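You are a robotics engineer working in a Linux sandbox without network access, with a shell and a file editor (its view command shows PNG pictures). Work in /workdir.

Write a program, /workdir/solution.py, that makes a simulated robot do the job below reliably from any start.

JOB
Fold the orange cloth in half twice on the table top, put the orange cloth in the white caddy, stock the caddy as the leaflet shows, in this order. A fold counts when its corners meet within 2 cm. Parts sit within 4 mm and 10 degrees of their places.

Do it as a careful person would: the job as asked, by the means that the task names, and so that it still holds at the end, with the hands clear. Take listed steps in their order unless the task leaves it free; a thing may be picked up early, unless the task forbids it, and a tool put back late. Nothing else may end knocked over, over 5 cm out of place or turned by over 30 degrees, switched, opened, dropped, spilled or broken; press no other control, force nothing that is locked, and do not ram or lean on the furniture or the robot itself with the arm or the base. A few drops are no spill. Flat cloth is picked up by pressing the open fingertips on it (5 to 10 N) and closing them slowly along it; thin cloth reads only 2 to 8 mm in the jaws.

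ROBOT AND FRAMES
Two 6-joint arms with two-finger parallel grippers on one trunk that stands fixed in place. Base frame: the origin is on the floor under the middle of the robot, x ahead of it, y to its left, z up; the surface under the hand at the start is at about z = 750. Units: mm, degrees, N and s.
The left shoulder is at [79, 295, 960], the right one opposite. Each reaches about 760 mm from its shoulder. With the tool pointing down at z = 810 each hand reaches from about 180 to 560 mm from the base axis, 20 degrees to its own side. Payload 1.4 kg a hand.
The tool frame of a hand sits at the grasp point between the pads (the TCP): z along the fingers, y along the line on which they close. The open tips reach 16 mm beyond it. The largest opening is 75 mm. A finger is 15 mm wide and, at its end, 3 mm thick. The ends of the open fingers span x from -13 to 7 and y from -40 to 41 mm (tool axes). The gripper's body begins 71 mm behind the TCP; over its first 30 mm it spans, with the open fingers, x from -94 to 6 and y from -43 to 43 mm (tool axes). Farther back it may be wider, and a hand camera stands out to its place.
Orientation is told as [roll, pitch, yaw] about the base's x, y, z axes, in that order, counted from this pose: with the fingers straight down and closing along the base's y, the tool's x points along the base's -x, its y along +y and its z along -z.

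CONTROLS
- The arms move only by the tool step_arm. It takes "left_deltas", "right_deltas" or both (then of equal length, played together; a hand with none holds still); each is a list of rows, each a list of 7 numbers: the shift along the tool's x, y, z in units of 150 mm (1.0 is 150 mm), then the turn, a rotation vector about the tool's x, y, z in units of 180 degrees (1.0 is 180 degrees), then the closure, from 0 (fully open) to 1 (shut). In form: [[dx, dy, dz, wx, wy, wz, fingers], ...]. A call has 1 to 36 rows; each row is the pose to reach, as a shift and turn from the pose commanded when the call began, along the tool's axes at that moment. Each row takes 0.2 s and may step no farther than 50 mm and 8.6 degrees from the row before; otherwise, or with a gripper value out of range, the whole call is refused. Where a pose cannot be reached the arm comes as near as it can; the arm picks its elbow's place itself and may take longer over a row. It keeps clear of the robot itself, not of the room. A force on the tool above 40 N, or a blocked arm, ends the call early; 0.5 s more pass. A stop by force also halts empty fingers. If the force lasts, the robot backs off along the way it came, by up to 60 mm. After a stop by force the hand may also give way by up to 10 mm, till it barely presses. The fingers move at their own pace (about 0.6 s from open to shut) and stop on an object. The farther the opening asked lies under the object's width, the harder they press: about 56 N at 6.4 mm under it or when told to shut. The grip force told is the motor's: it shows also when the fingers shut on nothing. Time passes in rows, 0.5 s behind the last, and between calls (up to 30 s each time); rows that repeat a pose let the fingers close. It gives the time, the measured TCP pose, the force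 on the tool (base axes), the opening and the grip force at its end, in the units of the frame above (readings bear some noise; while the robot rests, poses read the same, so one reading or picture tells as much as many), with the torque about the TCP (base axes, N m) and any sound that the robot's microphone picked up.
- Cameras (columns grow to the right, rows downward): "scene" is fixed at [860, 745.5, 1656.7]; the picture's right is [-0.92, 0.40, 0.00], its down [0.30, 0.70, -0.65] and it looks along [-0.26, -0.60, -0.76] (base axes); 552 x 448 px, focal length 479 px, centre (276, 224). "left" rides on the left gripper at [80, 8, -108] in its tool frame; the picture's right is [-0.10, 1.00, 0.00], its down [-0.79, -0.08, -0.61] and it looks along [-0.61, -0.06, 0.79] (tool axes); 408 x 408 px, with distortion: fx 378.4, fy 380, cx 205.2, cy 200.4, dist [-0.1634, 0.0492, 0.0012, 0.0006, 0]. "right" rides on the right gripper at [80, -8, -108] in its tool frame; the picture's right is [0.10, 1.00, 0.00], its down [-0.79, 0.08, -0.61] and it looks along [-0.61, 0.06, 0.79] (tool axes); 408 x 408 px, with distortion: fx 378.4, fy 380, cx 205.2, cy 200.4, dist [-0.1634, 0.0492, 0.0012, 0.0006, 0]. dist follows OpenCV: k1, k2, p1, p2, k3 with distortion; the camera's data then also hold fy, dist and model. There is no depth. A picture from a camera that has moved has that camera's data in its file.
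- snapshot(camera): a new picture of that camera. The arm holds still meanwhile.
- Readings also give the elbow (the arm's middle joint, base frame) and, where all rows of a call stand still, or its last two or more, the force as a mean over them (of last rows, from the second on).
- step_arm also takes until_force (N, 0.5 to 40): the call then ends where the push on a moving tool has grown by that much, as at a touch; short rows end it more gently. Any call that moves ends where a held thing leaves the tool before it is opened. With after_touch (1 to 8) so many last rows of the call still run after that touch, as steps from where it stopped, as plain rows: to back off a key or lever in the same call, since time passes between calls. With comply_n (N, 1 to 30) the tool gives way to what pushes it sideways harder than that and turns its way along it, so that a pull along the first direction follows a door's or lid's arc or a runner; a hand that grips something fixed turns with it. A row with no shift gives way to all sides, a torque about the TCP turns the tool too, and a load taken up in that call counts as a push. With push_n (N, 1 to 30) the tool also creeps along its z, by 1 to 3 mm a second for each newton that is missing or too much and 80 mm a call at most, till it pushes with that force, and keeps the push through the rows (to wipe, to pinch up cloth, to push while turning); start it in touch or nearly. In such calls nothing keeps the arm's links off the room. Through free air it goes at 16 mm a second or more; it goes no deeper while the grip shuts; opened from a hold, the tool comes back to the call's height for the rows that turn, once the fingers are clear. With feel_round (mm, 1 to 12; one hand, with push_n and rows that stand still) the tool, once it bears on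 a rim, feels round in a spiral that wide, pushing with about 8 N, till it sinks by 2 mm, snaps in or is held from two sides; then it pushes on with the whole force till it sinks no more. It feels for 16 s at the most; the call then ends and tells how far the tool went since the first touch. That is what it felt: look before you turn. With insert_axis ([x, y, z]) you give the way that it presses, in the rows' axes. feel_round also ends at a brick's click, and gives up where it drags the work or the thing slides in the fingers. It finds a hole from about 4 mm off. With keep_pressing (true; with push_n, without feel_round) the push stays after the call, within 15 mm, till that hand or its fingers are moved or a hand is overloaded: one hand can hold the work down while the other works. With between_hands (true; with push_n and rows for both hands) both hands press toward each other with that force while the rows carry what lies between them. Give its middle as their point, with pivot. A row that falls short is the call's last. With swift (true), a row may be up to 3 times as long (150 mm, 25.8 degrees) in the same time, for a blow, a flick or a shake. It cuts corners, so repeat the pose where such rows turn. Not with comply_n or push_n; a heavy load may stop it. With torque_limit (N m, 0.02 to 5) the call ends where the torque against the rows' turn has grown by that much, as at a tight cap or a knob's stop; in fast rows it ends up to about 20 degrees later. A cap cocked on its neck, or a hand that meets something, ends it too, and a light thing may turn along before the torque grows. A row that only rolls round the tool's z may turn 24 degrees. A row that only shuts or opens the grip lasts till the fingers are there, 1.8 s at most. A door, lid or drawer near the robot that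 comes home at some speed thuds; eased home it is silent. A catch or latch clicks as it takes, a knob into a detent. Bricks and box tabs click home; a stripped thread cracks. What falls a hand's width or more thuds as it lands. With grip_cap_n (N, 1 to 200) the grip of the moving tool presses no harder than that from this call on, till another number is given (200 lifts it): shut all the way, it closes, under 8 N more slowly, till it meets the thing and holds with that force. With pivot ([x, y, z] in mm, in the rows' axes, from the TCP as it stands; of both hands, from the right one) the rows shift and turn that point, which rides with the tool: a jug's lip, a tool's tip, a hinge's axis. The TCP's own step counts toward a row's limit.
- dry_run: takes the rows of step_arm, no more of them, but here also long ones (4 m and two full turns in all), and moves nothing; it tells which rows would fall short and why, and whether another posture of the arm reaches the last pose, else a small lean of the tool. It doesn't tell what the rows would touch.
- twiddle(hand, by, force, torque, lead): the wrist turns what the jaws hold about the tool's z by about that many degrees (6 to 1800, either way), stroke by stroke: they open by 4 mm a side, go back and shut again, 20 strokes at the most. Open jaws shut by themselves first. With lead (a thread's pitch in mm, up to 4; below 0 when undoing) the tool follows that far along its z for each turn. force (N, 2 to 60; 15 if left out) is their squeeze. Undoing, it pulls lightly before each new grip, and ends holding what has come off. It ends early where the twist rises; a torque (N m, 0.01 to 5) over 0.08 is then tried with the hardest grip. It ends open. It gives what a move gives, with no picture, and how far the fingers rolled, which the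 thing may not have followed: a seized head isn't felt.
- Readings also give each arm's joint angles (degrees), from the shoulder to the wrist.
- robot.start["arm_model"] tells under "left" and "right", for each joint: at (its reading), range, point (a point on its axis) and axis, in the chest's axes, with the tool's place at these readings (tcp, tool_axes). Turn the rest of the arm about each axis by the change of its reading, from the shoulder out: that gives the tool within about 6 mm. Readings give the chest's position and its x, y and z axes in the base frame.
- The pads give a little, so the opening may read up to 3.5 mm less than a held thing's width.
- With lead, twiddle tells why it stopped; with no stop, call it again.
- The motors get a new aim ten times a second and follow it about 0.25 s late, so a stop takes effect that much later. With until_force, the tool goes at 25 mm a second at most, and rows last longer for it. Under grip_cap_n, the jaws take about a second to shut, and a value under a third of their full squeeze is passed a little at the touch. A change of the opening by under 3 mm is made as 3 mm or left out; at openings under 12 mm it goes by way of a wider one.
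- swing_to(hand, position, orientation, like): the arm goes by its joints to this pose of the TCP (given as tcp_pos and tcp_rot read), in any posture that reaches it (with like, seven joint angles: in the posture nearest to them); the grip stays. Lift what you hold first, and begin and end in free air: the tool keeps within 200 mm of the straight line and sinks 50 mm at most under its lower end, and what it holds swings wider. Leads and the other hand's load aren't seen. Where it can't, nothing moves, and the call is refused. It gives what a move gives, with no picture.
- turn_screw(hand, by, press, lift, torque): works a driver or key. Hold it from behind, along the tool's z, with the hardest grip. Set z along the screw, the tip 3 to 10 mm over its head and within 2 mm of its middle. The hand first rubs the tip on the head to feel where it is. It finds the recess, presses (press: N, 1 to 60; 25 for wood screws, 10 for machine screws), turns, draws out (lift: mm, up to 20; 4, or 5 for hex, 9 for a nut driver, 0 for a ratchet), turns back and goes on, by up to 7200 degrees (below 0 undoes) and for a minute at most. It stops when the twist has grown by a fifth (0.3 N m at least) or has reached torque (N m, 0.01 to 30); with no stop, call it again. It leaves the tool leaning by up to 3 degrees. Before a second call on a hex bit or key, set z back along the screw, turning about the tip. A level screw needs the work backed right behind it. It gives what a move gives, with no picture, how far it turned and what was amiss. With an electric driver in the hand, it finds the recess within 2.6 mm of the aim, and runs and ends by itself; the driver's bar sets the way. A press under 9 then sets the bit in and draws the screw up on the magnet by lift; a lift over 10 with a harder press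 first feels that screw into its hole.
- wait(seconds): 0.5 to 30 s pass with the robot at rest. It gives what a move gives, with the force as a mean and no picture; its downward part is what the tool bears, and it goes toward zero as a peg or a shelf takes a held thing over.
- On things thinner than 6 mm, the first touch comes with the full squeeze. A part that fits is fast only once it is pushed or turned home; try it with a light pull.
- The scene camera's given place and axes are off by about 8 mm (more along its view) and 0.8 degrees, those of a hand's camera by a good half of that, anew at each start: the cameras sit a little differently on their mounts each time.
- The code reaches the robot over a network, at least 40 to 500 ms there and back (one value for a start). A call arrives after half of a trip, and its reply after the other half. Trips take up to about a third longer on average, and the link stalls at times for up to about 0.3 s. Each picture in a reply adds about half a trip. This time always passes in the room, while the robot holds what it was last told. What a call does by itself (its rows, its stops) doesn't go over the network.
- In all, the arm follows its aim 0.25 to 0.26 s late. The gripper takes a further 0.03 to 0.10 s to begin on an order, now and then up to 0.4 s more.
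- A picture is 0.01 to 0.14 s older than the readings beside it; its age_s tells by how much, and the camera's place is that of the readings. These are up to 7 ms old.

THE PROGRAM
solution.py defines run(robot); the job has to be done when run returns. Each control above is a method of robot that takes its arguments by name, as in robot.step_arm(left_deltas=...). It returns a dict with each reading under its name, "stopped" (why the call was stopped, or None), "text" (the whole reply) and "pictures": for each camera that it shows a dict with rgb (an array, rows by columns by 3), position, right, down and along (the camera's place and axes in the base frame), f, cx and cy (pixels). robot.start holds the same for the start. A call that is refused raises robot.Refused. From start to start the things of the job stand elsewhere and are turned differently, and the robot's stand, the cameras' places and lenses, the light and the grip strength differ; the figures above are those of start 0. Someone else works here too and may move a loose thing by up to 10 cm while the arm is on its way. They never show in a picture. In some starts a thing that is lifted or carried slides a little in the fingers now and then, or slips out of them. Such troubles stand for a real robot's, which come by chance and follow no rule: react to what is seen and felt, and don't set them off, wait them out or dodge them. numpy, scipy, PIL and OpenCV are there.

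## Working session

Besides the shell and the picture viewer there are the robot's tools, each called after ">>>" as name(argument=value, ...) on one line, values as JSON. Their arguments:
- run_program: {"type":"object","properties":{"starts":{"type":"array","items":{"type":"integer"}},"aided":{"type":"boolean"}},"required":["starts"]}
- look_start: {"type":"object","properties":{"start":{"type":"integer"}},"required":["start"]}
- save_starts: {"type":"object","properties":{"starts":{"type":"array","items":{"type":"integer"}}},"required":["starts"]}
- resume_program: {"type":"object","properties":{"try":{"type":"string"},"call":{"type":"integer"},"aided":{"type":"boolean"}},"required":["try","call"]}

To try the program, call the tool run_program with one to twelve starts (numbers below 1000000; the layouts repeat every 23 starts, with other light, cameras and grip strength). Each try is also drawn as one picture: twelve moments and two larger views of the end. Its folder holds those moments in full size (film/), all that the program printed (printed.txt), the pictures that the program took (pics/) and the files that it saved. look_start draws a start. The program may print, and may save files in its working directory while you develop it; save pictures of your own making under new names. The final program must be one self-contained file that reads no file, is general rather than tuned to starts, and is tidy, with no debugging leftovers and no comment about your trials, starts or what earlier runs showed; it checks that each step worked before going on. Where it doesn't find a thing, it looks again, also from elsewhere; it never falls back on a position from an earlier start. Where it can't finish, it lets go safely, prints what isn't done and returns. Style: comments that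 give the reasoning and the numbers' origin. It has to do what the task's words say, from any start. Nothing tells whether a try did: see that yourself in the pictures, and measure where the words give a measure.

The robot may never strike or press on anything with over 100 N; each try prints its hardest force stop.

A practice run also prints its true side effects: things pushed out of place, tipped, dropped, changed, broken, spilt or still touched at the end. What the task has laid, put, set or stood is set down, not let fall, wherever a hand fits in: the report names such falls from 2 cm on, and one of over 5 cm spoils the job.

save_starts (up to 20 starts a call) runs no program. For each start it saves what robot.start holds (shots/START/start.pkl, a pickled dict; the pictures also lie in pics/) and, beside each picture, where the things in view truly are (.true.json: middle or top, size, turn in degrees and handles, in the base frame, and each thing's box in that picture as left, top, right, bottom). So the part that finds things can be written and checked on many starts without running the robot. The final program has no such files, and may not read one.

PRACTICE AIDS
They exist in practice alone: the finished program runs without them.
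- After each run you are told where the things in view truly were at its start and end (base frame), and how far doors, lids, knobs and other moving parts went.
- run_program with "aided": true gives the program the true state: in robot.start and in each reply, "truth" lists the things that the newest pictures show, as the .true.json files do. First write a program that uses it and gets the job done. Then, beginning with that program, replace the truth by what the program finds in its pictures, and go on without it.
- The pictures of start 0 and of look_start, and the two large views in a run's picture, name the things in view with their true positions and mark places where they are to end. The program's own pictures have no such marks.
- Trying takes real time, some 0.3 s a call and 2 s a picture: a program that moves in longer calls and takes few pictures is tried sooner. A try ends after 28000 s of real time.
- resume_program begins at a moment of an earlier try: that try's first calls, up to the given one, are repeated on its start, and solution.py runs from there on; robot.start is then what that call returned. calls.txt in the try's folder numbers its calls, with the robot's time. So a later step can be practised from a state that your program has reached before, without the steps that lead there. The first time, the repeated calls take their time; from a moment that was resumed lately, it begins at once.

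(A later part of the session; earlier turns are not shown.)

```bash
cd /workdir; cat src/70_cloth.py
```

```text
# ------------------------------------------------------------------ seeing the cloth

CLOTH, LAYER = 246.0, 6.0    # its side and its thickness
LEFT, RIGHT, NEAR, FAR = -1, 1, -1, 1


def cloth_rim(view, room, top):
    """The outline of a cloth that is `top` high: points (x, y) in the room's frame, and their outward normals."""
    mask = cv2.morphologyEx(orange(view) * view.clear, cv2.MORPH_OPEN, np.ones((3, 3)))
    mask = cv2.morphologyEx(mask, cv2.MORPH_CLOSE, np.ones((11, 11))).astype(np.uint8)    # the dark gaps between layers
    contours = cv2.findContours(mask, cv2.RETR_EXTERNAL, cv2.CHAIN_APPROX_NONE)[0]
    rim = [np.zeros((0, 4))]

    def outward(points):
        return unit(np.roll(points, -5, 0) - np.roll(points, 5, 0)) @ vec((0, 1), (-1, 0))

    for contour in contours:
        if cv2.contourArea(contour) > max(300, 0.2 * max(map(cv2.contourArea, contours))):
            spots = contour[:, 0] + 0.5 * outward(contour[:, 0].astype(float))
            # The camera sees the foot of an edge that faces it, and the top of one that faces away.
            foot, brink = [room.local(view.on_level(spots, TABLE_Z + z))[:, :2] for z in (2, top - 2)]
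            normals = -outward(foot)
            facing = (normals * (room.local(view.pose[0])[:2] - foot)).sum(1) > 0
            rim.append(np.c_[np.where(facing[:, None], foot, brink), normals][view.shows(spots + 4 * outward(spots))])
    return np.hsplit(np.vstack(rim), 2)


def cloth_corner(rim, side, end=NEAR):
    """Where a side's edge and the near or far edge of an outline meet, or None."""
    points, normals = rim
    if len(points) < 30:
        return None
    tip = points[(points @ (side, end)).argmax()]
    lines = []
    for out in ((0, end), (side, 0)):
        on = points[(normals @ out > 0.8) & (abs(norm(points - tip) - 29) < 25)]
        if len(on) < 10 or norm(np.ptp(on, axis=0)) < 14:
            return None
        lines.append(cv2.fitLine(on.astype(np.float32), cv2.DIST_HUBER, 0.7, 0.01, 0.001).reshape(2, 2))
    (a, on_a), (b, on_b) = lines
    if abs(a @ b) > 0.6:
        return None
    corner = on_a + a * np.linalg.solve(np.c_[a, -b], on_b - on_a)[0]
    return corner.astype(float) if norm(corner - tip) < 20 else None


def along_rim(rim, corner, distance, reach):
    """The point on the line of an outline's near edge at `distance` to the right of a corner, or None. The
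    line is fitted to what lies within `reach` of that corner."""
    offsets = rim[0][rim[1][:, 1] < -0.8] - corner
    offsets = offsets[(abs(offsets[:, 1]) < 0.35 * abs(offsets[:, 0]) + 3) & (norm(offsets) < reach)]
    if len(offsets) < 20 or np.ptp(offsets[:, 0]) < 40:
        return None
    way = cv2.fitLine(offsets.astype(np.float32), cv2.DIST_HUBER, 0.7, 0.01, 0.001)[:2, 0]
    return corner + distance * way * np.sign(way[0])


# ------------------------------------------------------------------ folding the cloth

# Pinched up from the flat, the cloth comes with a pleat of any depth, too uncertain for corners that are to
# meet. So it is slid a little over the table's edge and taken by its faces. A finger needs 13 mm of it;
# from 20 mm on, it droops.
OVERHANG = 16.0
INSET = 22.0    # mm from a corner to the fingers that hold it, as a rule
LEAST_GAP = {1: 1.8, 2: 4.15, 4: 7.4}    # squeezed, so many layers read more than this
PRESS = 4.0     # N on the cloth, to slide it
CLOTH_LEFT = CADDY_HALF + 17    # where its left edge is to be: beside the caddy, far from the parts


def laying_aim(slant):
    """How far inward of the lying corners the second fold's held ones are aimed. A steep hand drags the lying
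    half out with it. The top layer ends 4 mm inward, and slips out by as much when the stack is bent in the hand."""
    return np.interp(slant, (40, 50, 70), (-20, -18, -3))


class Cloth:
    """Both folds bring the corners to the table's near edge, where a hand can take them again.
    A hand's `jaws` are (slant, lean, camera): see `axes`."""

    def __init__(self, kit):
        self.kit, self.survey, self.room = kit, kit.survey, kit.room
        self.hands = {LEFT: self.survey.arms["left"], RIGHT: self.survey.arms["right"]}
        self.layers = 1
        self.open_side = None    # where all four corners lie after the second fold
        self.corners = vec((CLOTH_LEFT, 0), (CLOTH_LEFT + CLOTH, 0))    # the near ones, left and right
        self.outline = None    # as last measured
        self.hooks = {}    # by arm: the held corner from the fingertips, as the cloth lay when it was taken
        self.turned_side = RIGHT    # the end that the second fold turns over
        self.inset = INSET
        self.thin_grips = 0    # how often the fingers have missed a layer at this step

    @property
    def top(self):
        return self.layers * LAYER

    @property
    def overhang(self):
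        """Of two layers the upper one lies a little farther in, and must overhang too."""
        return OVERHANG + 3 * (self.layers == 2) + 3 * min(self.thin_grips, 2)

    def corner(self, side):
        return self.corners[(side + 1) // 2]

    def grip_spot(self, side):
        return self.corner(side) + unit(self.corner(-side) - self.corner(side)) * self.inset

    def tip(self, arm):
        return self.room.local(fingertips(arm))

    def past(self, view):
        """A view without the parts and the other hand."""
        other = self.room.other(self.survey.arms[view.side])
        return view.without(np.vstack([self.kit.balls(), body(other, other.pose, other.gap)]))

    def rim(self, view):
        return cloth_rim(self.past(view), self.room, self.top)

    def near_corners(self, rim):
        """By side, those that an outline shows. The second crease is a wide loop and makes no corner."""
        sides = (LEFT, RIGHT) if self.layers < 4 else (self.open_side,)
        seen = {side: corner for side in sides if (corner := cloth_corner(rim, side)) is not None}
        if self.layers == 4 and seen:
            seen[-self.open_side] = along_rim(rim, seen[self.open_side], -self.open_side * CLOTH / 2, 80)
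        return {side: corner for side, corner in seen.items() if corner is not None}

    def measure(self, depth=60):
        """Looks for the near corners and the outline up to `depth` mm in. It looks from before the edge,
        where the lowest layer, whose height is known, makes the outline."""
        width = CLOTH / (2 if self.layers == 4 else 1)
        aims, found, views = self.corners, {}, []
        for attempt in range(6):
            points = self.room.at(*(aims[:, None] + grid((-20, 20), (-10, depth))).reshape(-1, 2).T)
            arms = sorted(self.kit.arms, key=lambda arm: norm(points.mean(0) - TURRET[arm.side]))
            self.room.park(arms[1])
            views.append(self.survey.look(arms[0], points, 130 + 0.85 * width + 40 * attempt, earlier=views,
                                          slope=unit(self.room.frame[1] @ (0, 0.1 * self.layers, -1))))
            self.survey.see_edge(views[-1])
            rim = self.rim(views[-1])
            found.update(self.near_corners(rim))
            if len(found) == 2 and abs(norm(found[RIGHT] - found[LEFT]) - width) < 25 + 10 * attempt:
                self.corners, self.outline = vec(found[LEFT], found[RIGHT]), rim[0]
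                return
            # Look again where the cloth was seen, or farther along.
            aims = vec(*np.percentile(rim[0], (3, 97), axis=0)) if len(rim[0]) else aims + (150 * (-1) ** attempt, 50)
            aims[:, 1] = aims[:, 1].min()
        raise Trouble("the cloth's corners were not found")

    def has_moved(self, arm):
        """Whether a new picture misses the outline where it was."""
        view = self.past(self.survey.picture(arm))
        view.clear = cv2.erode(view.clear, np.ones((15, 15)), borderValue=0)
        old = self.outline[self.outline[:, 1] > 0]    # what overhangs may droop, and looks different from each side
        steep = unit(view.pose[0] - self.room.at(*old.T))[:, 2] > 0.6
        old = old[view.shows(view.project(self.room.at(*old.T))) & steep][::3]
        new = np.vstack([self.rim(self.survey.update(view))[0], (0, 0)])
        return len(old) > 10 and np.median(norm(old[:, None] - new).min(1)) > 12 + self.top / 2

    def choose(self, options):
        """For one arm or both: of many ways, those that suit best together. An arm's ways are given as their
        costs and their stages, each stage as (poses by way and moment, gap, weight, names of what to ignore).
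        Returns the total cost and the ways' numbers by arm."""
        best, balls, costs = {}, [], []
        for arm, (cost, *stages) in options.items():
            for poses, _, weight, *_ in stages:
                rooms = joint_room(arm.joints(poses))
                cost = cost + weight * (np.maximum(20 - rooms, 0) ** 2 / 500 + np.maximum(6 - rooms, 0) ** 2).sum((1, 2))
            tried = np.argsort(cost)[:250]
            for poses, gap, weight, *but in stages:
                cost[tried] += weight * self.room.strain(arm, chosen(poses, tried), gap, (self.room.other(arm).side, *but)).sum(1) / 3
            best[arm] = tried[np.argsort(cost[tried])[:25]]
            balls.append(np.hstack([body(arm, chosen(poses, best[arm]), gap)[..., len(FINGER_BALLS):, :] for poses, gap, *_ in stages]))
            costs.append(cost[best[arm]])
        total = costs[0]
        if len(options) == 2:
            total = costs[0][:, None] + costs[1] + [(crowding(one, balls[1]) ** 2).sum((1, 2)) / 3 for one in balls[0]]
        return total.min(), {arm: best[arm][i] for arm, i in zip(best, np.unravel_index(total.argmin(), total.shape))}

    def approach(self, poses, openings):
        if len(poses) == 1:
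            self.room.park(self.room.other(next(iter(poses))))
        for number, arm in enumerate(sorted(poses, key=lambda arm: apart(arm.pose, poses[arm])[0])):
            self.room.travel(arm, poses[arm], opening=openings[arm], ask=number == 0)

    def drag(self, starts, ends):
        """Presses shut fingertips on the cloth at one or two places, and slides these to their ends."""
        turns = grid(range(-60, 61, 30), range(-10, 31, 10), range(-105, 106, 15))

        def option(arm, i):
            points = self.room.at(*vec(starts[i], starts[i], ends[i]).T, self.top + vec(35, -4, -4))
            axes = tool(arm.bearing(points[1]) + turns[:, 0], turns[:, 1], turns[:, 2])
            return (turns[:, 1] / 25) ** 2 + (turns[:, 0] / 100) ** 2, (placed(points, axes[:, None]), 0, 1)

        teams = [self.kit.arms] if len(starts) == 2 else [[arm] for arm in self.kit.arms]
        teams = [{arm: option(arm, i) for i, arm in enumerate(team)} for team in teams]
        (_, numbers), team = min(((self.choose(team), team) for team in teams), key=lambda pair: pair[0][0])
        hovers, presses = [{arm: chosen(team[arm][1][0], (numbers[arm], moment)) for arm in team} for moment in (0, 1)]
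        self.approach(hovers, dict.fromkeys(team, 0))
        if any(self.has_moved(arm) for arm in team):
            return
        glide({arm: [shifted(pose, 12 * Z), pose, arm.leaning(pose, FINGERTIPS, -PRESS * Z)]
               for arm, pose in presses.items()}, 45, free=False)
        shifts = {arm: self.room.at(*end) - self.room.at(*start) for arm, start, end in zip(team, starts, ends)}
        goals = {arm: fingertips(arm) + shift for arm, shift in shifts.items()}
        # The soft arm lags by 10 to 20 mm. It is led on bit by bit, as too much overhang cannot be undone.
        glide({arm: [arm.leaning(placed(goals[arm], presses[arm][1]), FINGERTIPS, PRESS * (0.2 * unit(shift) - Z))]
               for arm, shift in shifts.items()}, 45, free=False)
        inward = self.room.frame[1][:, 1]
        for _ in range(6):
            rests = {arm: at_height(goals[arm] - fingertips(arm), 0) for arm in team}
            if max(abs(rest @ inward) for rest in rests.values()) < 1.6:
                break
            glide({arm: [shifted(arm.pose, 0.7 * rest + np.clip(rest @ inward, -1.5, 1.5) * inward)]
                   for arm, rest in rests.items()}, 30, free=False, onward=True)
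        glide({arm: [arm.leaning(arm.pose, FINGERTIPS, -PRESS * Z)] for arm in team}, 60, free=False)
        glide({arm: [shifted(arm.pose, 10 * Z), shifted(arm.pose, 60 * Z)] for arm in team}, 70)

    def bring(self, sides):
        """Slides the cloth until it overhangs the edge at the sides that are to be taken."""
        taken = np.isin((LEFT, RIGHT), sides)
        for attempt in range(7):
            self.measure()
            along, width = unit(self.corners[1] - self.corners[0]), norm(self.corners[1] - self.corners[0])
            if self.layers == 4:    # one hand is all that fits
                shares, goals = vec(0.5), self.corners - (0, self.grip_spot(*sides)[1] + OVERHANG)
            else:
                shares, goals = vec(0.15, 0.85), np.c_[CLOTH_LEFT + vec(0, width), np.where(taken, -self.overhang, -4)]
            off, slacks = abs(goals - self.corners), np.where(taken, 3.5, 10)
            if (off[:, 1] < slacks + 0.5 * attempt).all() and off[:, 0].mean() < 10 + 5 * attempt:
                return
            starts, ends = [corners[0] + np.outer(shares, corners[1] - corners[0]) for corners in (self.corners, goals)]
            inward = np.maximum(16 - np.minimum(starts, ends)[:, 1:], 25)    # the fingers stay over the table
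            self.drag(starts + inward * (-along[1], along[0]), ends + inward * (0, 1))
        raise Trouble("the cloth could not be slid to the table's edge")

    def axes(self, jaws):
        """Tool axes with one finger above the other: they point into the table, `slant` degrees from the
        vertical, and `lean` to the right along their pads. The `camera` is on that side of them."""
        slant, lean, camera = np.moveaxis(np.asarray(jaws, float), -1, 0)
        return self.room.frame[1] @ about(X, slant) @ about(-Y, lean) @ about(Z, 90 + 90 * camera) @ FINGERS_DOWN

    def jaws(self, axes, camera):
        """The reverse of `axes`. A roll of the fingers shows as a camera's side that is not quite whole."""
        slant, lean, roll = Rotation.from_matrix(self.room.frame[1].T @ axes @ FINGERS_DOWN).as_euler("XYZ", degrees=True)
        return vec(slant, -lean, camera + wrap(roll - 90 - 90 * camera) / 90)

    def jaw_pose(self, points, gaps, jaws):
        """The poses that bring the lower fingertip to points in the room's frame."""
        axes = self.axes(jaws)
        anchors = FINGERTIPS + (np.sign(jaws[..., 2]) * gaps / 2)[..., None] * Y
        return placed(carried(self.room.frame, points), axes, anchors)

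    @property
    def headroom(self):
        """How high the upper finger stays: the creases are loops, and raise the layers near them."""
        return 1.25 * self.top + 7

    def scoop_way(self, side, slant):
        """Rows (x, y, z, gap) for the lower fingertip: from above, down past the overhang, in under it, up, and
        only then to the table's edge. The upper one stays off the cloth to the last, or it would rake more in."""
< truncated lines 262-364 >
...2 for arm in arms})
            self.unhook()
            glide({arm: [backed(arm.pose, 45), shifted(backed(arm.pose, 45), 30 * Z)] for arm in arms}, 60)

    def unhook(self):
        for arm in self.hooks:
            arm.load = NO_LOAD
        self.hooks = {}

    def rim_below(self, arm, camera):
        """The outline of what lies under a hand that holds the cloth, which hides all beyond its lower finger."""
        view = self.survey.picture(arm)
        self.survey.see_edge(view, 8, 1)
        a, b = view.project(carried(arm.pose, vec((0, 16 * camera, 200), (0, 16 * camera, -20))))
        beside = (np.dstack(np.meshgrid(*map(np.arange, view.size))) - a) @ vec(b[1] - a[1], a[0] - b[0]) * camera > 0
        view.clear = view.clear * beside
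        return self.rim(view)

    def let_go(self, cameras, steepest=90):
        """Draws the lower fingers out from under the laid edge; wide open, the upper ones stay off it. The cloth
        would ride along on a flat finger, so the slant may be brought down to `steepest` meanwhile."""
        rows = vec((0, 0, 0, 0), (0, -4, 2, 20), (0, -16, 3, 48), (0, -38, 5, 48), (0, -52, 50, 48))
        ways = {arm: np.r_[self.tip(arm), arm.gap] + rows for arm in self.hooks}
        like, jaws = {arm: arm.pose for arm in ways}, {arm: [self.jaws(arm.pose[1], cameras[arm])] for arm in ways}
        self.unhook()
        for row, share in enumerate((0.7, 1, 1, 1), 1):
            poses = {arm: self.jaw_pose(way[row, :3], way[row, 3], jaws[arm][0] - share * max(jaws[arm][0][0] - steepest, 0) * X)
                     for arm, way in ways.items()}
            like = self.room.contrive({arm: (carried(pose, FINGERTIPS), pose[1]) for arm, pose in poses.items()}, rows[row, 3], like)
            for arm, pose in like.items():
                jaws[arm].append(self.jaws(pose[1], cameras[arm]))
        self.trace(ways, jaws, 45, free=False)

    def above(self, takes, corners, middle, inward, up, slant=None):
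        """A wish for `carry`: the held corners that far toward the middle, inward and up from the lying ones.
        `takes` gives by arm the side of its lying corner and its jaws."""
        return {arm: (np.r_[corners[side] + (-side * (abs(self.hooks[arm][0]) + middle), inward - self.hooks[arm][1]), self.top + up],
                      self.axes((slant or jaws[0], *jaws[1:]))) for arm, (side, jaws) in takes.items()}

    def seek(self, takes, expected, looks):
        """The lying corners by side, as far as they are seen from the `looks` above their expected places."""
        seen = {}
        for look in looks:
            self.carry([self.above(takes, expected | seen, *look)], 70)
            rims = {side: self.rim_below(arm, jaws[2]) for arm, (side, jaws) in takes.items()}
            for side, rim in rims.items():
                corner = cloth_corner(rim, side)
                if corner is not None and norm(corner - expected[side]) < 55:
                    seen[side] = corner
            if len(seen) == 1 < len(takes):    # the other one lies along the edge
                (side, corner), = seen.items()
                corner = along_rim([*map(np.vstack, zip(*rims.values()))], corner, -side * (CLOTH - 5), CLOTH)
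                seen.update({} if corner is None else {-side: corner})
            if len(seen) == len(takes):
                break
        return seen

    def lay(self, takes, corners, way):
        """Brings the held corners down on the lying ones and lets go."""
        self.carry([self.above(takes, corners, *row) for row in way], 45)
        self.carry([self.above(takes, corners, *way[-1])], 45)    # the soft arm may have stayed short
        self.let_go({arm: jaws[2] for arm, (_, jaws) in takes.items()}, 32)
        self.layers, self.thin_grips = 2 * self.layers, 0
        for side, place in corners.items():
            self.corner(side)[:] = place

    def first_fold(self):
        """The far corners are out of the hands' reach. So the cloth is lifted by its near ones and trailed
        onto the table, its far corners ending at the edge; then the held ones are brought back onto them."""
        # Rows (y, z, slant). Hung clear of the table, the cloth comes up over the edge taut and straight.
        way = vec((-12, 45, 27), (-45, 235, 27), (-45, 110, 27), (30, 100, 27), (100, 100, 27), (178, 110, 27),
                  (135, 85, 27), (70, 68, 20), (22, 15, 27))
        # The right end is laid nearer to the robot, where a hand has more freedom; but a part may be in its way.
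        self.layers = 2
        self.turned_side = LEFT if 1.5 * self.plan_turn(LEFT)[0] + 3 < self.plan_turn(RIGHT)[0] else RIGHT
        self.layers, self.inset = 1, INSET
        for attempt in range(5):
            self.bring((LEFT, RIGHT))
            options, choices = {}, {}
            for side, arm in self.hands.items():
                jaws, costs, scoop = self.scooping(side)
                points = np.c_[np.full(len(way), self.grip_spot(side)[0]), way[:, :2]]
                choices[arm], options[arm] = jaws, (costs, *scoop, self.carrying(points[2:], way[2:, 2], jaws))
            numbers = self.choose(options)[1]
            if self.scoop({arm: (side, choices[arm][numbers[arm]]) for side, arm in self.hands.items()}, attempt == 0):
                break
        else:
            raise Trouble("the cloth's corners could not be taken")
        takes = {arm: (side, np.r_[27, choices[arm][numbers[arm], 1:]]) for side, arm in self.hands.items()}
        xs = {side: self.tip(arm)[0] - side for side, arm in self.hands.items()}
        higher, expected = dict.fromkeys(xs, 0), {side: vec(self.corner(side)[0], 0) for side in xs}

        def trail(rows, speed):
            self.carry([{arm: ((xs[side], y, z + higher[side] * (y > 150)), self.axes(jaws))
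                         for arm, (side, jaws) in takes.items()} for y, z, _ in rows], speed)

        trail(way[:1], 60)
        trail(way[1:3], 110)
        trail(way[3:7], 85)
        for again in (True, True, False):
            seen = self.seek(takes, expected, [(0, 72, 66, 9), (0, 45, 62, 9), (0, 18, 50, 9)])
            # A corner that still overhangs droops, and looks nearer to the edge than it is: it is drawn farther in.
            ys = {side: seen[side][1] if side in seen else -20 for side in xs}
            if min(ys.values()) > -8 or not again:
                break
            higher = {side: higher[side] + np.clip(1.2 * (10 - ys[side]), 0, 35) for side in xs}
            trail(way[[6, 5, 6]], 85)
        # Turning an end over will shift its two layers by 12 mm inward and 8 mm along; part of that is laid in
        # the other way. Let go, the corners come to lie 30 mm from the fingertips' place, square to the crease,
        # 2 mm to the right, and the right one 3 mm inward. An edge that reads thick is curled, and lies 5 mm short.
        lying = expected | seen
        shift = 3 * self.turned_side - 2 - 30 * unit(lying[RIGHT] - lying[LEFT])[1]
        aims = {side: corner + (shift, 8 * (side == self.turned_side) - 3 * (side == RIGHT) - 5 * (self.hands[side].gap > 2.85))
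                for side, corner in lying.items()}
        # The crease rolls on as far as it is ever pulled, and not back: the first row is just taut.
        self.lay(takes, aims, [(0, 42, 62, 9), (0, 15, 22), (0, 8, 6)])
        if not self.corners_meet():
            self.layers = 1    # hung by the corners that stick out, it will be flat again
            raise Trouble("the first fold's corners do not meet")

    def corners_meet(self):
        """Layers that are 2 cm apart make the outline about as much larger than the folded cloth. It is seen a
        few mm too large in any case, and too small where a hand hides it."""
        self.measure(140)
        sides = np.sort(cv2.minAreaRect(self.outline.astype(np.float32))[1])
        return (sides < (CLOTH / 2 + 17, CLOTH * 2 / self.layers + 17 + 12 * (self.layers == 2))).all()

    def turning(self, side, jaws, slants):
        """The fingertips' points, and the axes for these jaws and laying slants, that turn this side's end over.
        The hand turns with the cloth and only bends it; a twist would swing the lying half round."""
        shares = np.arange(1, 7) / 8
        start, end = np.r_[self.grip_spot(side) + (0, OVERHANG), 8], np.r_[self.grip_spot(-side) + (0, OVERHANG), 40]
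        # The fingers go round the crease, a little within the length of the end that they hold.
        points = start + np.outer(0.5 - 0.5 * np.cos(np.pi * shares), end - start) + np.outer(np.sin(np.pi * shares), (97 - self.inset) * Z)
        points[:, 1] += (0, 0, 5, 15, 25, 35)
        rolled = self.room.frame[1] @ about(Y, -side * 180 * shares) @ self.room.frame[1].T
        bent = jaws[..., None, :] + (180 - slants - jaws[..., 0])[..., None, None] * shares[:, None] * X
        return points, rolled @ self.axes(bent)

    def laying_height(self, jaws):
        """Of the fingertips over the lying cloth: 8 mm, or what a leaning finger needs to keep its heel (the
        outermost of FINGER_BALLS) off the table."""
        up = self.axes(jaws)[..., 2, :]
        heel = up @ (vec(-92, 0, -61) - FINGERTIPS) - 14 * abs(up[..., 1]) - 12
        return np.maximum(8, 5 - heel - self.top)

    def rolling(self, side):
        """Plans to turn the end at this side over onto the other. Returns the cost, the arm, the jaws that take
        the end and those that lay it. The steeper these are, the less flat the end comes to lie."""
        jaws, costs, scoop = self.scooping(side, (-side,))    # the camera passes under the hand
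        number, slants = grid(range(len(jaws)), range(30, 71, 5)).astype(int).T
        skew = heading(self.corners[1] - self.corners[0])
        laying = np.c_[slants, np.clip(-jaws[number, 1] - 2 * skew, -42, 42), -jaws[number, 2]]
        heights = self.laying_height(laying)
        costs = costs[number] + ((70 - slants) / 7) ** 2 + (heights / 12) ** 2
        points = np.r_[self.grip_spot(-side), self.top] + vec((0, 16, 0), (0, -28, 0), (0, 52, 40)) + heights[:, None, None] * Z
        points[:, 0, 1] += laying_aim(slants)
        over, axes = self.turning(side, jaws[number], slants)
        stages = (*[(chosen(poses, number), *rest) for poses, *rest in scoop],
                  (placed(self.room.at(*over.T), axes), 8, 0.3, "beam"),    # a slight lean lifts the camera over that
                  self.carrying(points, np.minimum(slants[:, None], (90, 32, 25)), laying))
        cost, numbers = min((self.choose({arm: (costs, *stages)}) for arm in self.kit.arms), key=lambda pair: pair[0])
        (arm, best), = numbers.items()
        return cost, arm, jaws[number[best]], laying[best]

    def plan_turn(self, side):
        """Where the robot's body or a part is in the hand's way, the end is taken farther from its corner."""
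        plans = {}
        for inset in (INSET, INSET + 9, INSET + 18):
            self.inset = inset
            plans[inset] = self.rolling(side)
        self.inset = min(plans, key=lambda inset: plans[inset][0] * (1 + (inset - INSET) / 40) + (inset - INSET) / 2)
        return plans[self.inset]

    def second_fold(self):
        """One hand takes an end by its two corners and turns it over onto the other end."""
        side = self.turned_side
        for attempt in range(5):
            self.bring((side,))
            _, arm, jaws, laying = self.plan_turn(side)
            if self.scoop({arm: (side, jaws)}, attempt == 0):
                break
        else:
            raise Trouble("the folded cloth's end could not be taken")
        self.carry([{arm: wish} for wish in zip(*self.turning(side, jaws, laying[0]))], 75)
        # The end's far corner hangs down and sticks where it first touches. So the end is carried 45 mm too far
        # inward, and trailed back into place.
        takes, expected = {arm: (-side, laying)}, {-side: self.corner(-side) - (8 * side, 0)}
        seen = self.seek(takes, expected, [(10, 32, 50, 25), (10, 38, 55, 10), (25, 28, 55, 15)])
        # Let go from higher up, the end falls back toward the crease and toward the edge.
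        up = self.laying_height(laying)
        last = vec(0, laying_aim(laying[0]), up) + (up - 8) * vec(-0.9, 1.1, 0)
        self.lay(takes, expected | seen, [(last[0] + 3, max(13, last[1] + 12), up + 19, (laying[0] + 25) / 2), last])
        self.corner(side)[:] = self.corner(-side) + (side * CLOTH / 2, 0)
        self.open_side = -side

    def put_in(self):
        """Takes the folded cloth by its near edge and lays it in the caddy's tray."""
        side, self.inset = self.open_side, 45    # four layers hang straight only if held near the middle
        # It is laid in the tray's middle if a hand reaches that. Rows (y, z, slant) from there: once the hanging
        # edge touches, the hand moves back well ahead of it, or the lower half would fold under. A flat hand
        # bends the layers least, and so shifts them least.
        places = self.room.local(carried(self.survey.caddy, grid(vec(0, 20, 40) + 16 * side, [-48], [TRAY_FLOOR])))
        way = np.c_[np.zeros(5), vec((88, 134, 50), (85, 100, 55), (45, 84, 60), (15, 55, 62), (0, 25, 62))]
        for attempt in range(5):
            self.bring((side,))
            jaws, costs, scoop = self.scooping(side)
            number, place = grid(range(len(jaws)), range(len(places))).astype(int).T
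            stages = (*[(chosen(poses, number), *rest) for poses, *rest in scoop],
                      self.carrying(places[place, None] + way[1::3, :3], way[1::3, 3], jaws[number]))
            (arm, best), = min((self.choose({arm: (costs[number] + 0.3 * place, *stages)}) for arm in self.kit.arms),
                               key=lambda pair: pair[0])[1].items()
            jaws, place = jaws[number[best]], places[place[best]]
            if self.scoop({arm: (side, jaws)}, attempt == 0):
                break
        else:
            raise Trouble("the folded cloth could not be taken")
        x = self.tip(arm)[0]
        self.carry([{arm: (point, self.axes(jaws))} for point in ((x, 2, 45), (x, 10, 135))], 70)
        for rows, speed in ((way[:1], 110), (way[1:], 55)):
            self.carry([{arm: (place + row[:3], self.axes((row[3], *jaws[1:])))} for row in rows], speed)
        self.let_go({arm: jaws[2]}, 35)

    def is_in(self):
        """Whether the cloth's outline lies within the tray. From now on the hands keep clear of it there."""
        view = self.survey.look(self.hands[LEFT], self.survey.caddy_corners(), 320)
        self.survey.see_caddy(view, 30)
        rim = self.room.at(*self.rim(view)[0].T, TRAY_RIM)
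        self.room.things["cloth"] = np.c_[rim, np.full(len(rim), 6)][::12]
        x, y, _ = ((rim - self.survey.caddy[0]) @ self.survey.caddy[1]).T
        inside = (abs(x) < CADDY_HALF + 8) & (y > TRAY_BACK - 8) & (y < BLOCK_FRONT + 12)
        return inside.sum() > max(100, 0.9 * len(rim))
```

```bash
cd /workdir; sed -n 255,370p src/70_cloth.py
```

```text
    def headroom(self):
        """How high the upper finger stays: the creases are loops, and raise the layers near them."""
        return 1.25 * self.top + 7

    def scoop_way(self, side, slant):
        """Rows (x, y, z, gap) for the lower fingertip: from above, down past the overhang, in under it, up, and
        only then to the table's edge. The upper one stays off the cloth to the last, or it would rake more in."""
        rise = np.sin(np.radians(slant))[..., None]
        low = -np.minimum(22, FULL_GAP * rise - self.headroom + 2)
        ys = np.r_[[-self.overhang - 15] * 3, -11, -9, -8, -2]
        zs = np.where(np.isin(np.arange(7), (2, 3)), low, vec(60, 15, 0, 0, -8, 3, 5))
        gaps = np.clip((self.headroom - np.where(np.arange(7) < 2, low, zs)) / rise, 12, FULL_GAP)
        return np.stack(np.broadcast_arrays(self.grip_spot(side)[0], ys, zs, gaps), -1)

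    def scooping(self, side, cameras=(LEFT, RIGHT)):
        """All jaws worth trying for a scoop at this side, how ill they suit it, and its stages for `choose`."""
        jaws = grid(range(25, 56, 5), range(-50, 51, 10), cameras)
        jaws = jaws[FULL_GAP * np.sin(np.radians(jaws[:, 0])) > self.headroom + 10]
        way = self.scoop_way(side, jaws[:, 0])[:, [0, 2, 3, 6], :3]
        costs = ((jaws[:, 0] - 38 - self.top / 2) / 15) ** 2 + (jaws[:, 1] / 40) ** 4
        return jaws, costs, [(self.jaw_pose(way[:, :3], 70, jaws[:, None]), 70, 1),
                             (self.jaw_pose(way[:, 3:], 30, jaws[:, None]), 30, 1),
                             (self.jaw_pose(way[:, 3:], 4, jaws[:, None]), 4, 1)]

    def carrying(self, points, slants, jaws):
        """The stage for `choose` in which shut jaws are at these points and slants. It weighs less, for
        `carry` can lean them."""
        jaws = np.stack(np.broadcast_arrays(slants, jaws[:, 1:2], jaws[:, 2:]), -1)
        return self.jaw_pose(points, 0, jaws), 8, 0.7

    def trace(self, ways, jaws, speed, free=True):
        """Takes each lower fingertip through its rows (x, y, z, gap), the fingers in step with the arm. Its
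        jaws are the same throughout, or given for each row."""
        ways = {arm: np.c_[way, np.broadcast_to(jaws[arm], (len(way), 3))] for arm, way in ways.items()}
        steps = abs(np.diff([*ways.values()], axis=1))
        spans = np.max([norm(steps[..., :3]), steps[..., 3] / 3, norm(steps[..., 4:6])], (0, 1))
        marks = np.r_[0, np.cumsum(np.ceil(spans / (0.2 * speed)))]
        where = np.r_[1:marks[-1] + 1, marks[-1]]
        paths, openings = {}, {}
        for arm, way in ways.items():
            rows = np.stack([np.interp(where, marks, column) for column in way.T], 1)
            paths[arm] = list(zip(*self.jaw_pose(rows[:, :3], rows[:, 3], rows[:, 4:])))
            openings[arm] = np.interp(where - 1, marks, way[:, 3])    # the arm follows a row later than they do
        return drive(paths, free, openings=openings)

    def scoop(self, takes, wary):
        """Takes the near edge by its faces; `takes` gives (side, jaws) by arm. Returns whether all are held.
        A close look refines the corners. If it disagrees with their measure, a `wary` hand does not try."""
        jaws = {arm: one for arm, (_, one) in takes.items()}

        def ways():
            return {arm: self.scoop_way(side, one[0]) for arm, (side, one) in takes.items()}

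        self.approach({arm: self.jaw_pose(way[0, :3], way[0, 3], jaws[arm]) for arm, way in ways().items()},
                      {arm: way[0, 3] for arm, way in ways().items()})
        for arm, (side, _) in takes.items():
            view, measured, wanted = self.survey.picture(arm), self.corners.copy(), (self.grip_spot(side)[0], -self.overhang)
            self.survey.see_edge(view, 8, 1)
            seen = self.near_corners(self.rim(view))
            for one in seen if self.layers == 4 else {side} & set(seen):
                self.corner(one)[:] = seen[one]
            if side not in seen or (abs(self.grip_spot(side) - wanted) > (15, 8)).any():
                self.corners = measured
                if wary and side in seen or self.has_moved(arm):
                    return False
        stopped = (self.trace({arm: way[:3] for arm, way in ways().items()}, jaws, 80)
                   or self.trace({arm: way[2:] for arm, way in ways().items()}, jaws, 35))
        if not stopped:
            # The lower finger lifts a stack against the upper one, which would rake its top layer outward.
            lift = (0, 0, 2, 0) + (self.top - LAYER) * vec(0, 0.25, 1, 0)
            self.trace({arm: np.vstack([way[-1], way[-1] * (1, 1, 1, 0) + lift]) for arm, way in ways().items()},
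                       jaws, 30, free=False)
            grip({arm: [0, 0] for arm in takes}, grip_cap_n=200)
        gaps = vec(*[arm.gap for arm in takes])
        thin = not stopped and gaps.min() < LEAST_GAP[self.layers] - 0.25 * self.thin_grips
        self.thin_grips += thin
        # More than half its thickness is a turned corner or the table.
        if not stopped and not thin and gaps.max() < self.top / 2 + 2:
            for arm, (side, _) in takes.items():
                self.hooks[arm] = vec(self.corner(side)[0], self.grip_spot(side)[1]) - self.tip(arm)[:2]
                arm.load = vec((*FINGERTIPS, 3))
            return True
        self.trace({arm: np.vstack([np.r_[self.tip(arm), arm.gap], way[-1:0:-1]]) for arm, way in ways().items()}, jaws, 50)
        return False

    def lead(self, wishes, speed):
        """Takes the holding hands' fingertips through (point, axes) by arm, leaning them where they must."""
        like, ways = {arm: arm.pose for arm in self.hooks}, {arm: [] for arm in self.hooks}
        last = {arm: (fingertips(arm), arm.pose[1]) for arm in self.hooks}
        for wish in wishes:
            wish = {arm: (self.room.at(*point), axes) for arm, (point, axes) in wish.items()}
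            steps = int(max(apart(last[arm], wish[arm])[0] for arm in wish) / 45) + 1
            for step in range(1, steps + 1):
                like = self.room.contrive({arm: blend(last[arm], wish[arm], step / steps) for arm in wish}, 4, like)
                for arm, pose in like.items():
                    ways[arm].append(pose)
            last = wish
        return glide(ways, speed)

    def carry(self, wishes, speed):
        stopped = self.lead(wishes, speed) and self.lead(wishes[-1:], speed / 2)
        if stopped or min(arm.gap for arm in self.hooks) < 1:
            raise Trouble(f"the cloth could not be carried: {stopped or 'it slipped out'}")

    def after_trouble(self):
        """Lays down near the edge what the hands still hold."""
        arms = list(self.hooks)
        if arms:
            self.lead([{arm: ((max(self.tip(arm)[0], CLOTH_LEFT), 0, self.top + 12), arm.pose[1]) for arm in arms}], 60)
            grip({arm: [40] * 2 for arm in arms})
            self.unhook()
            glide({arm: [backed(arm.pose, 45), shifted(backed(arm.pose, 45), 30 * Z)] for arm in arms}, 60)

    def unhook(self):
        for arm in self.hooks:
            arm.load = NO_LOAD
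```

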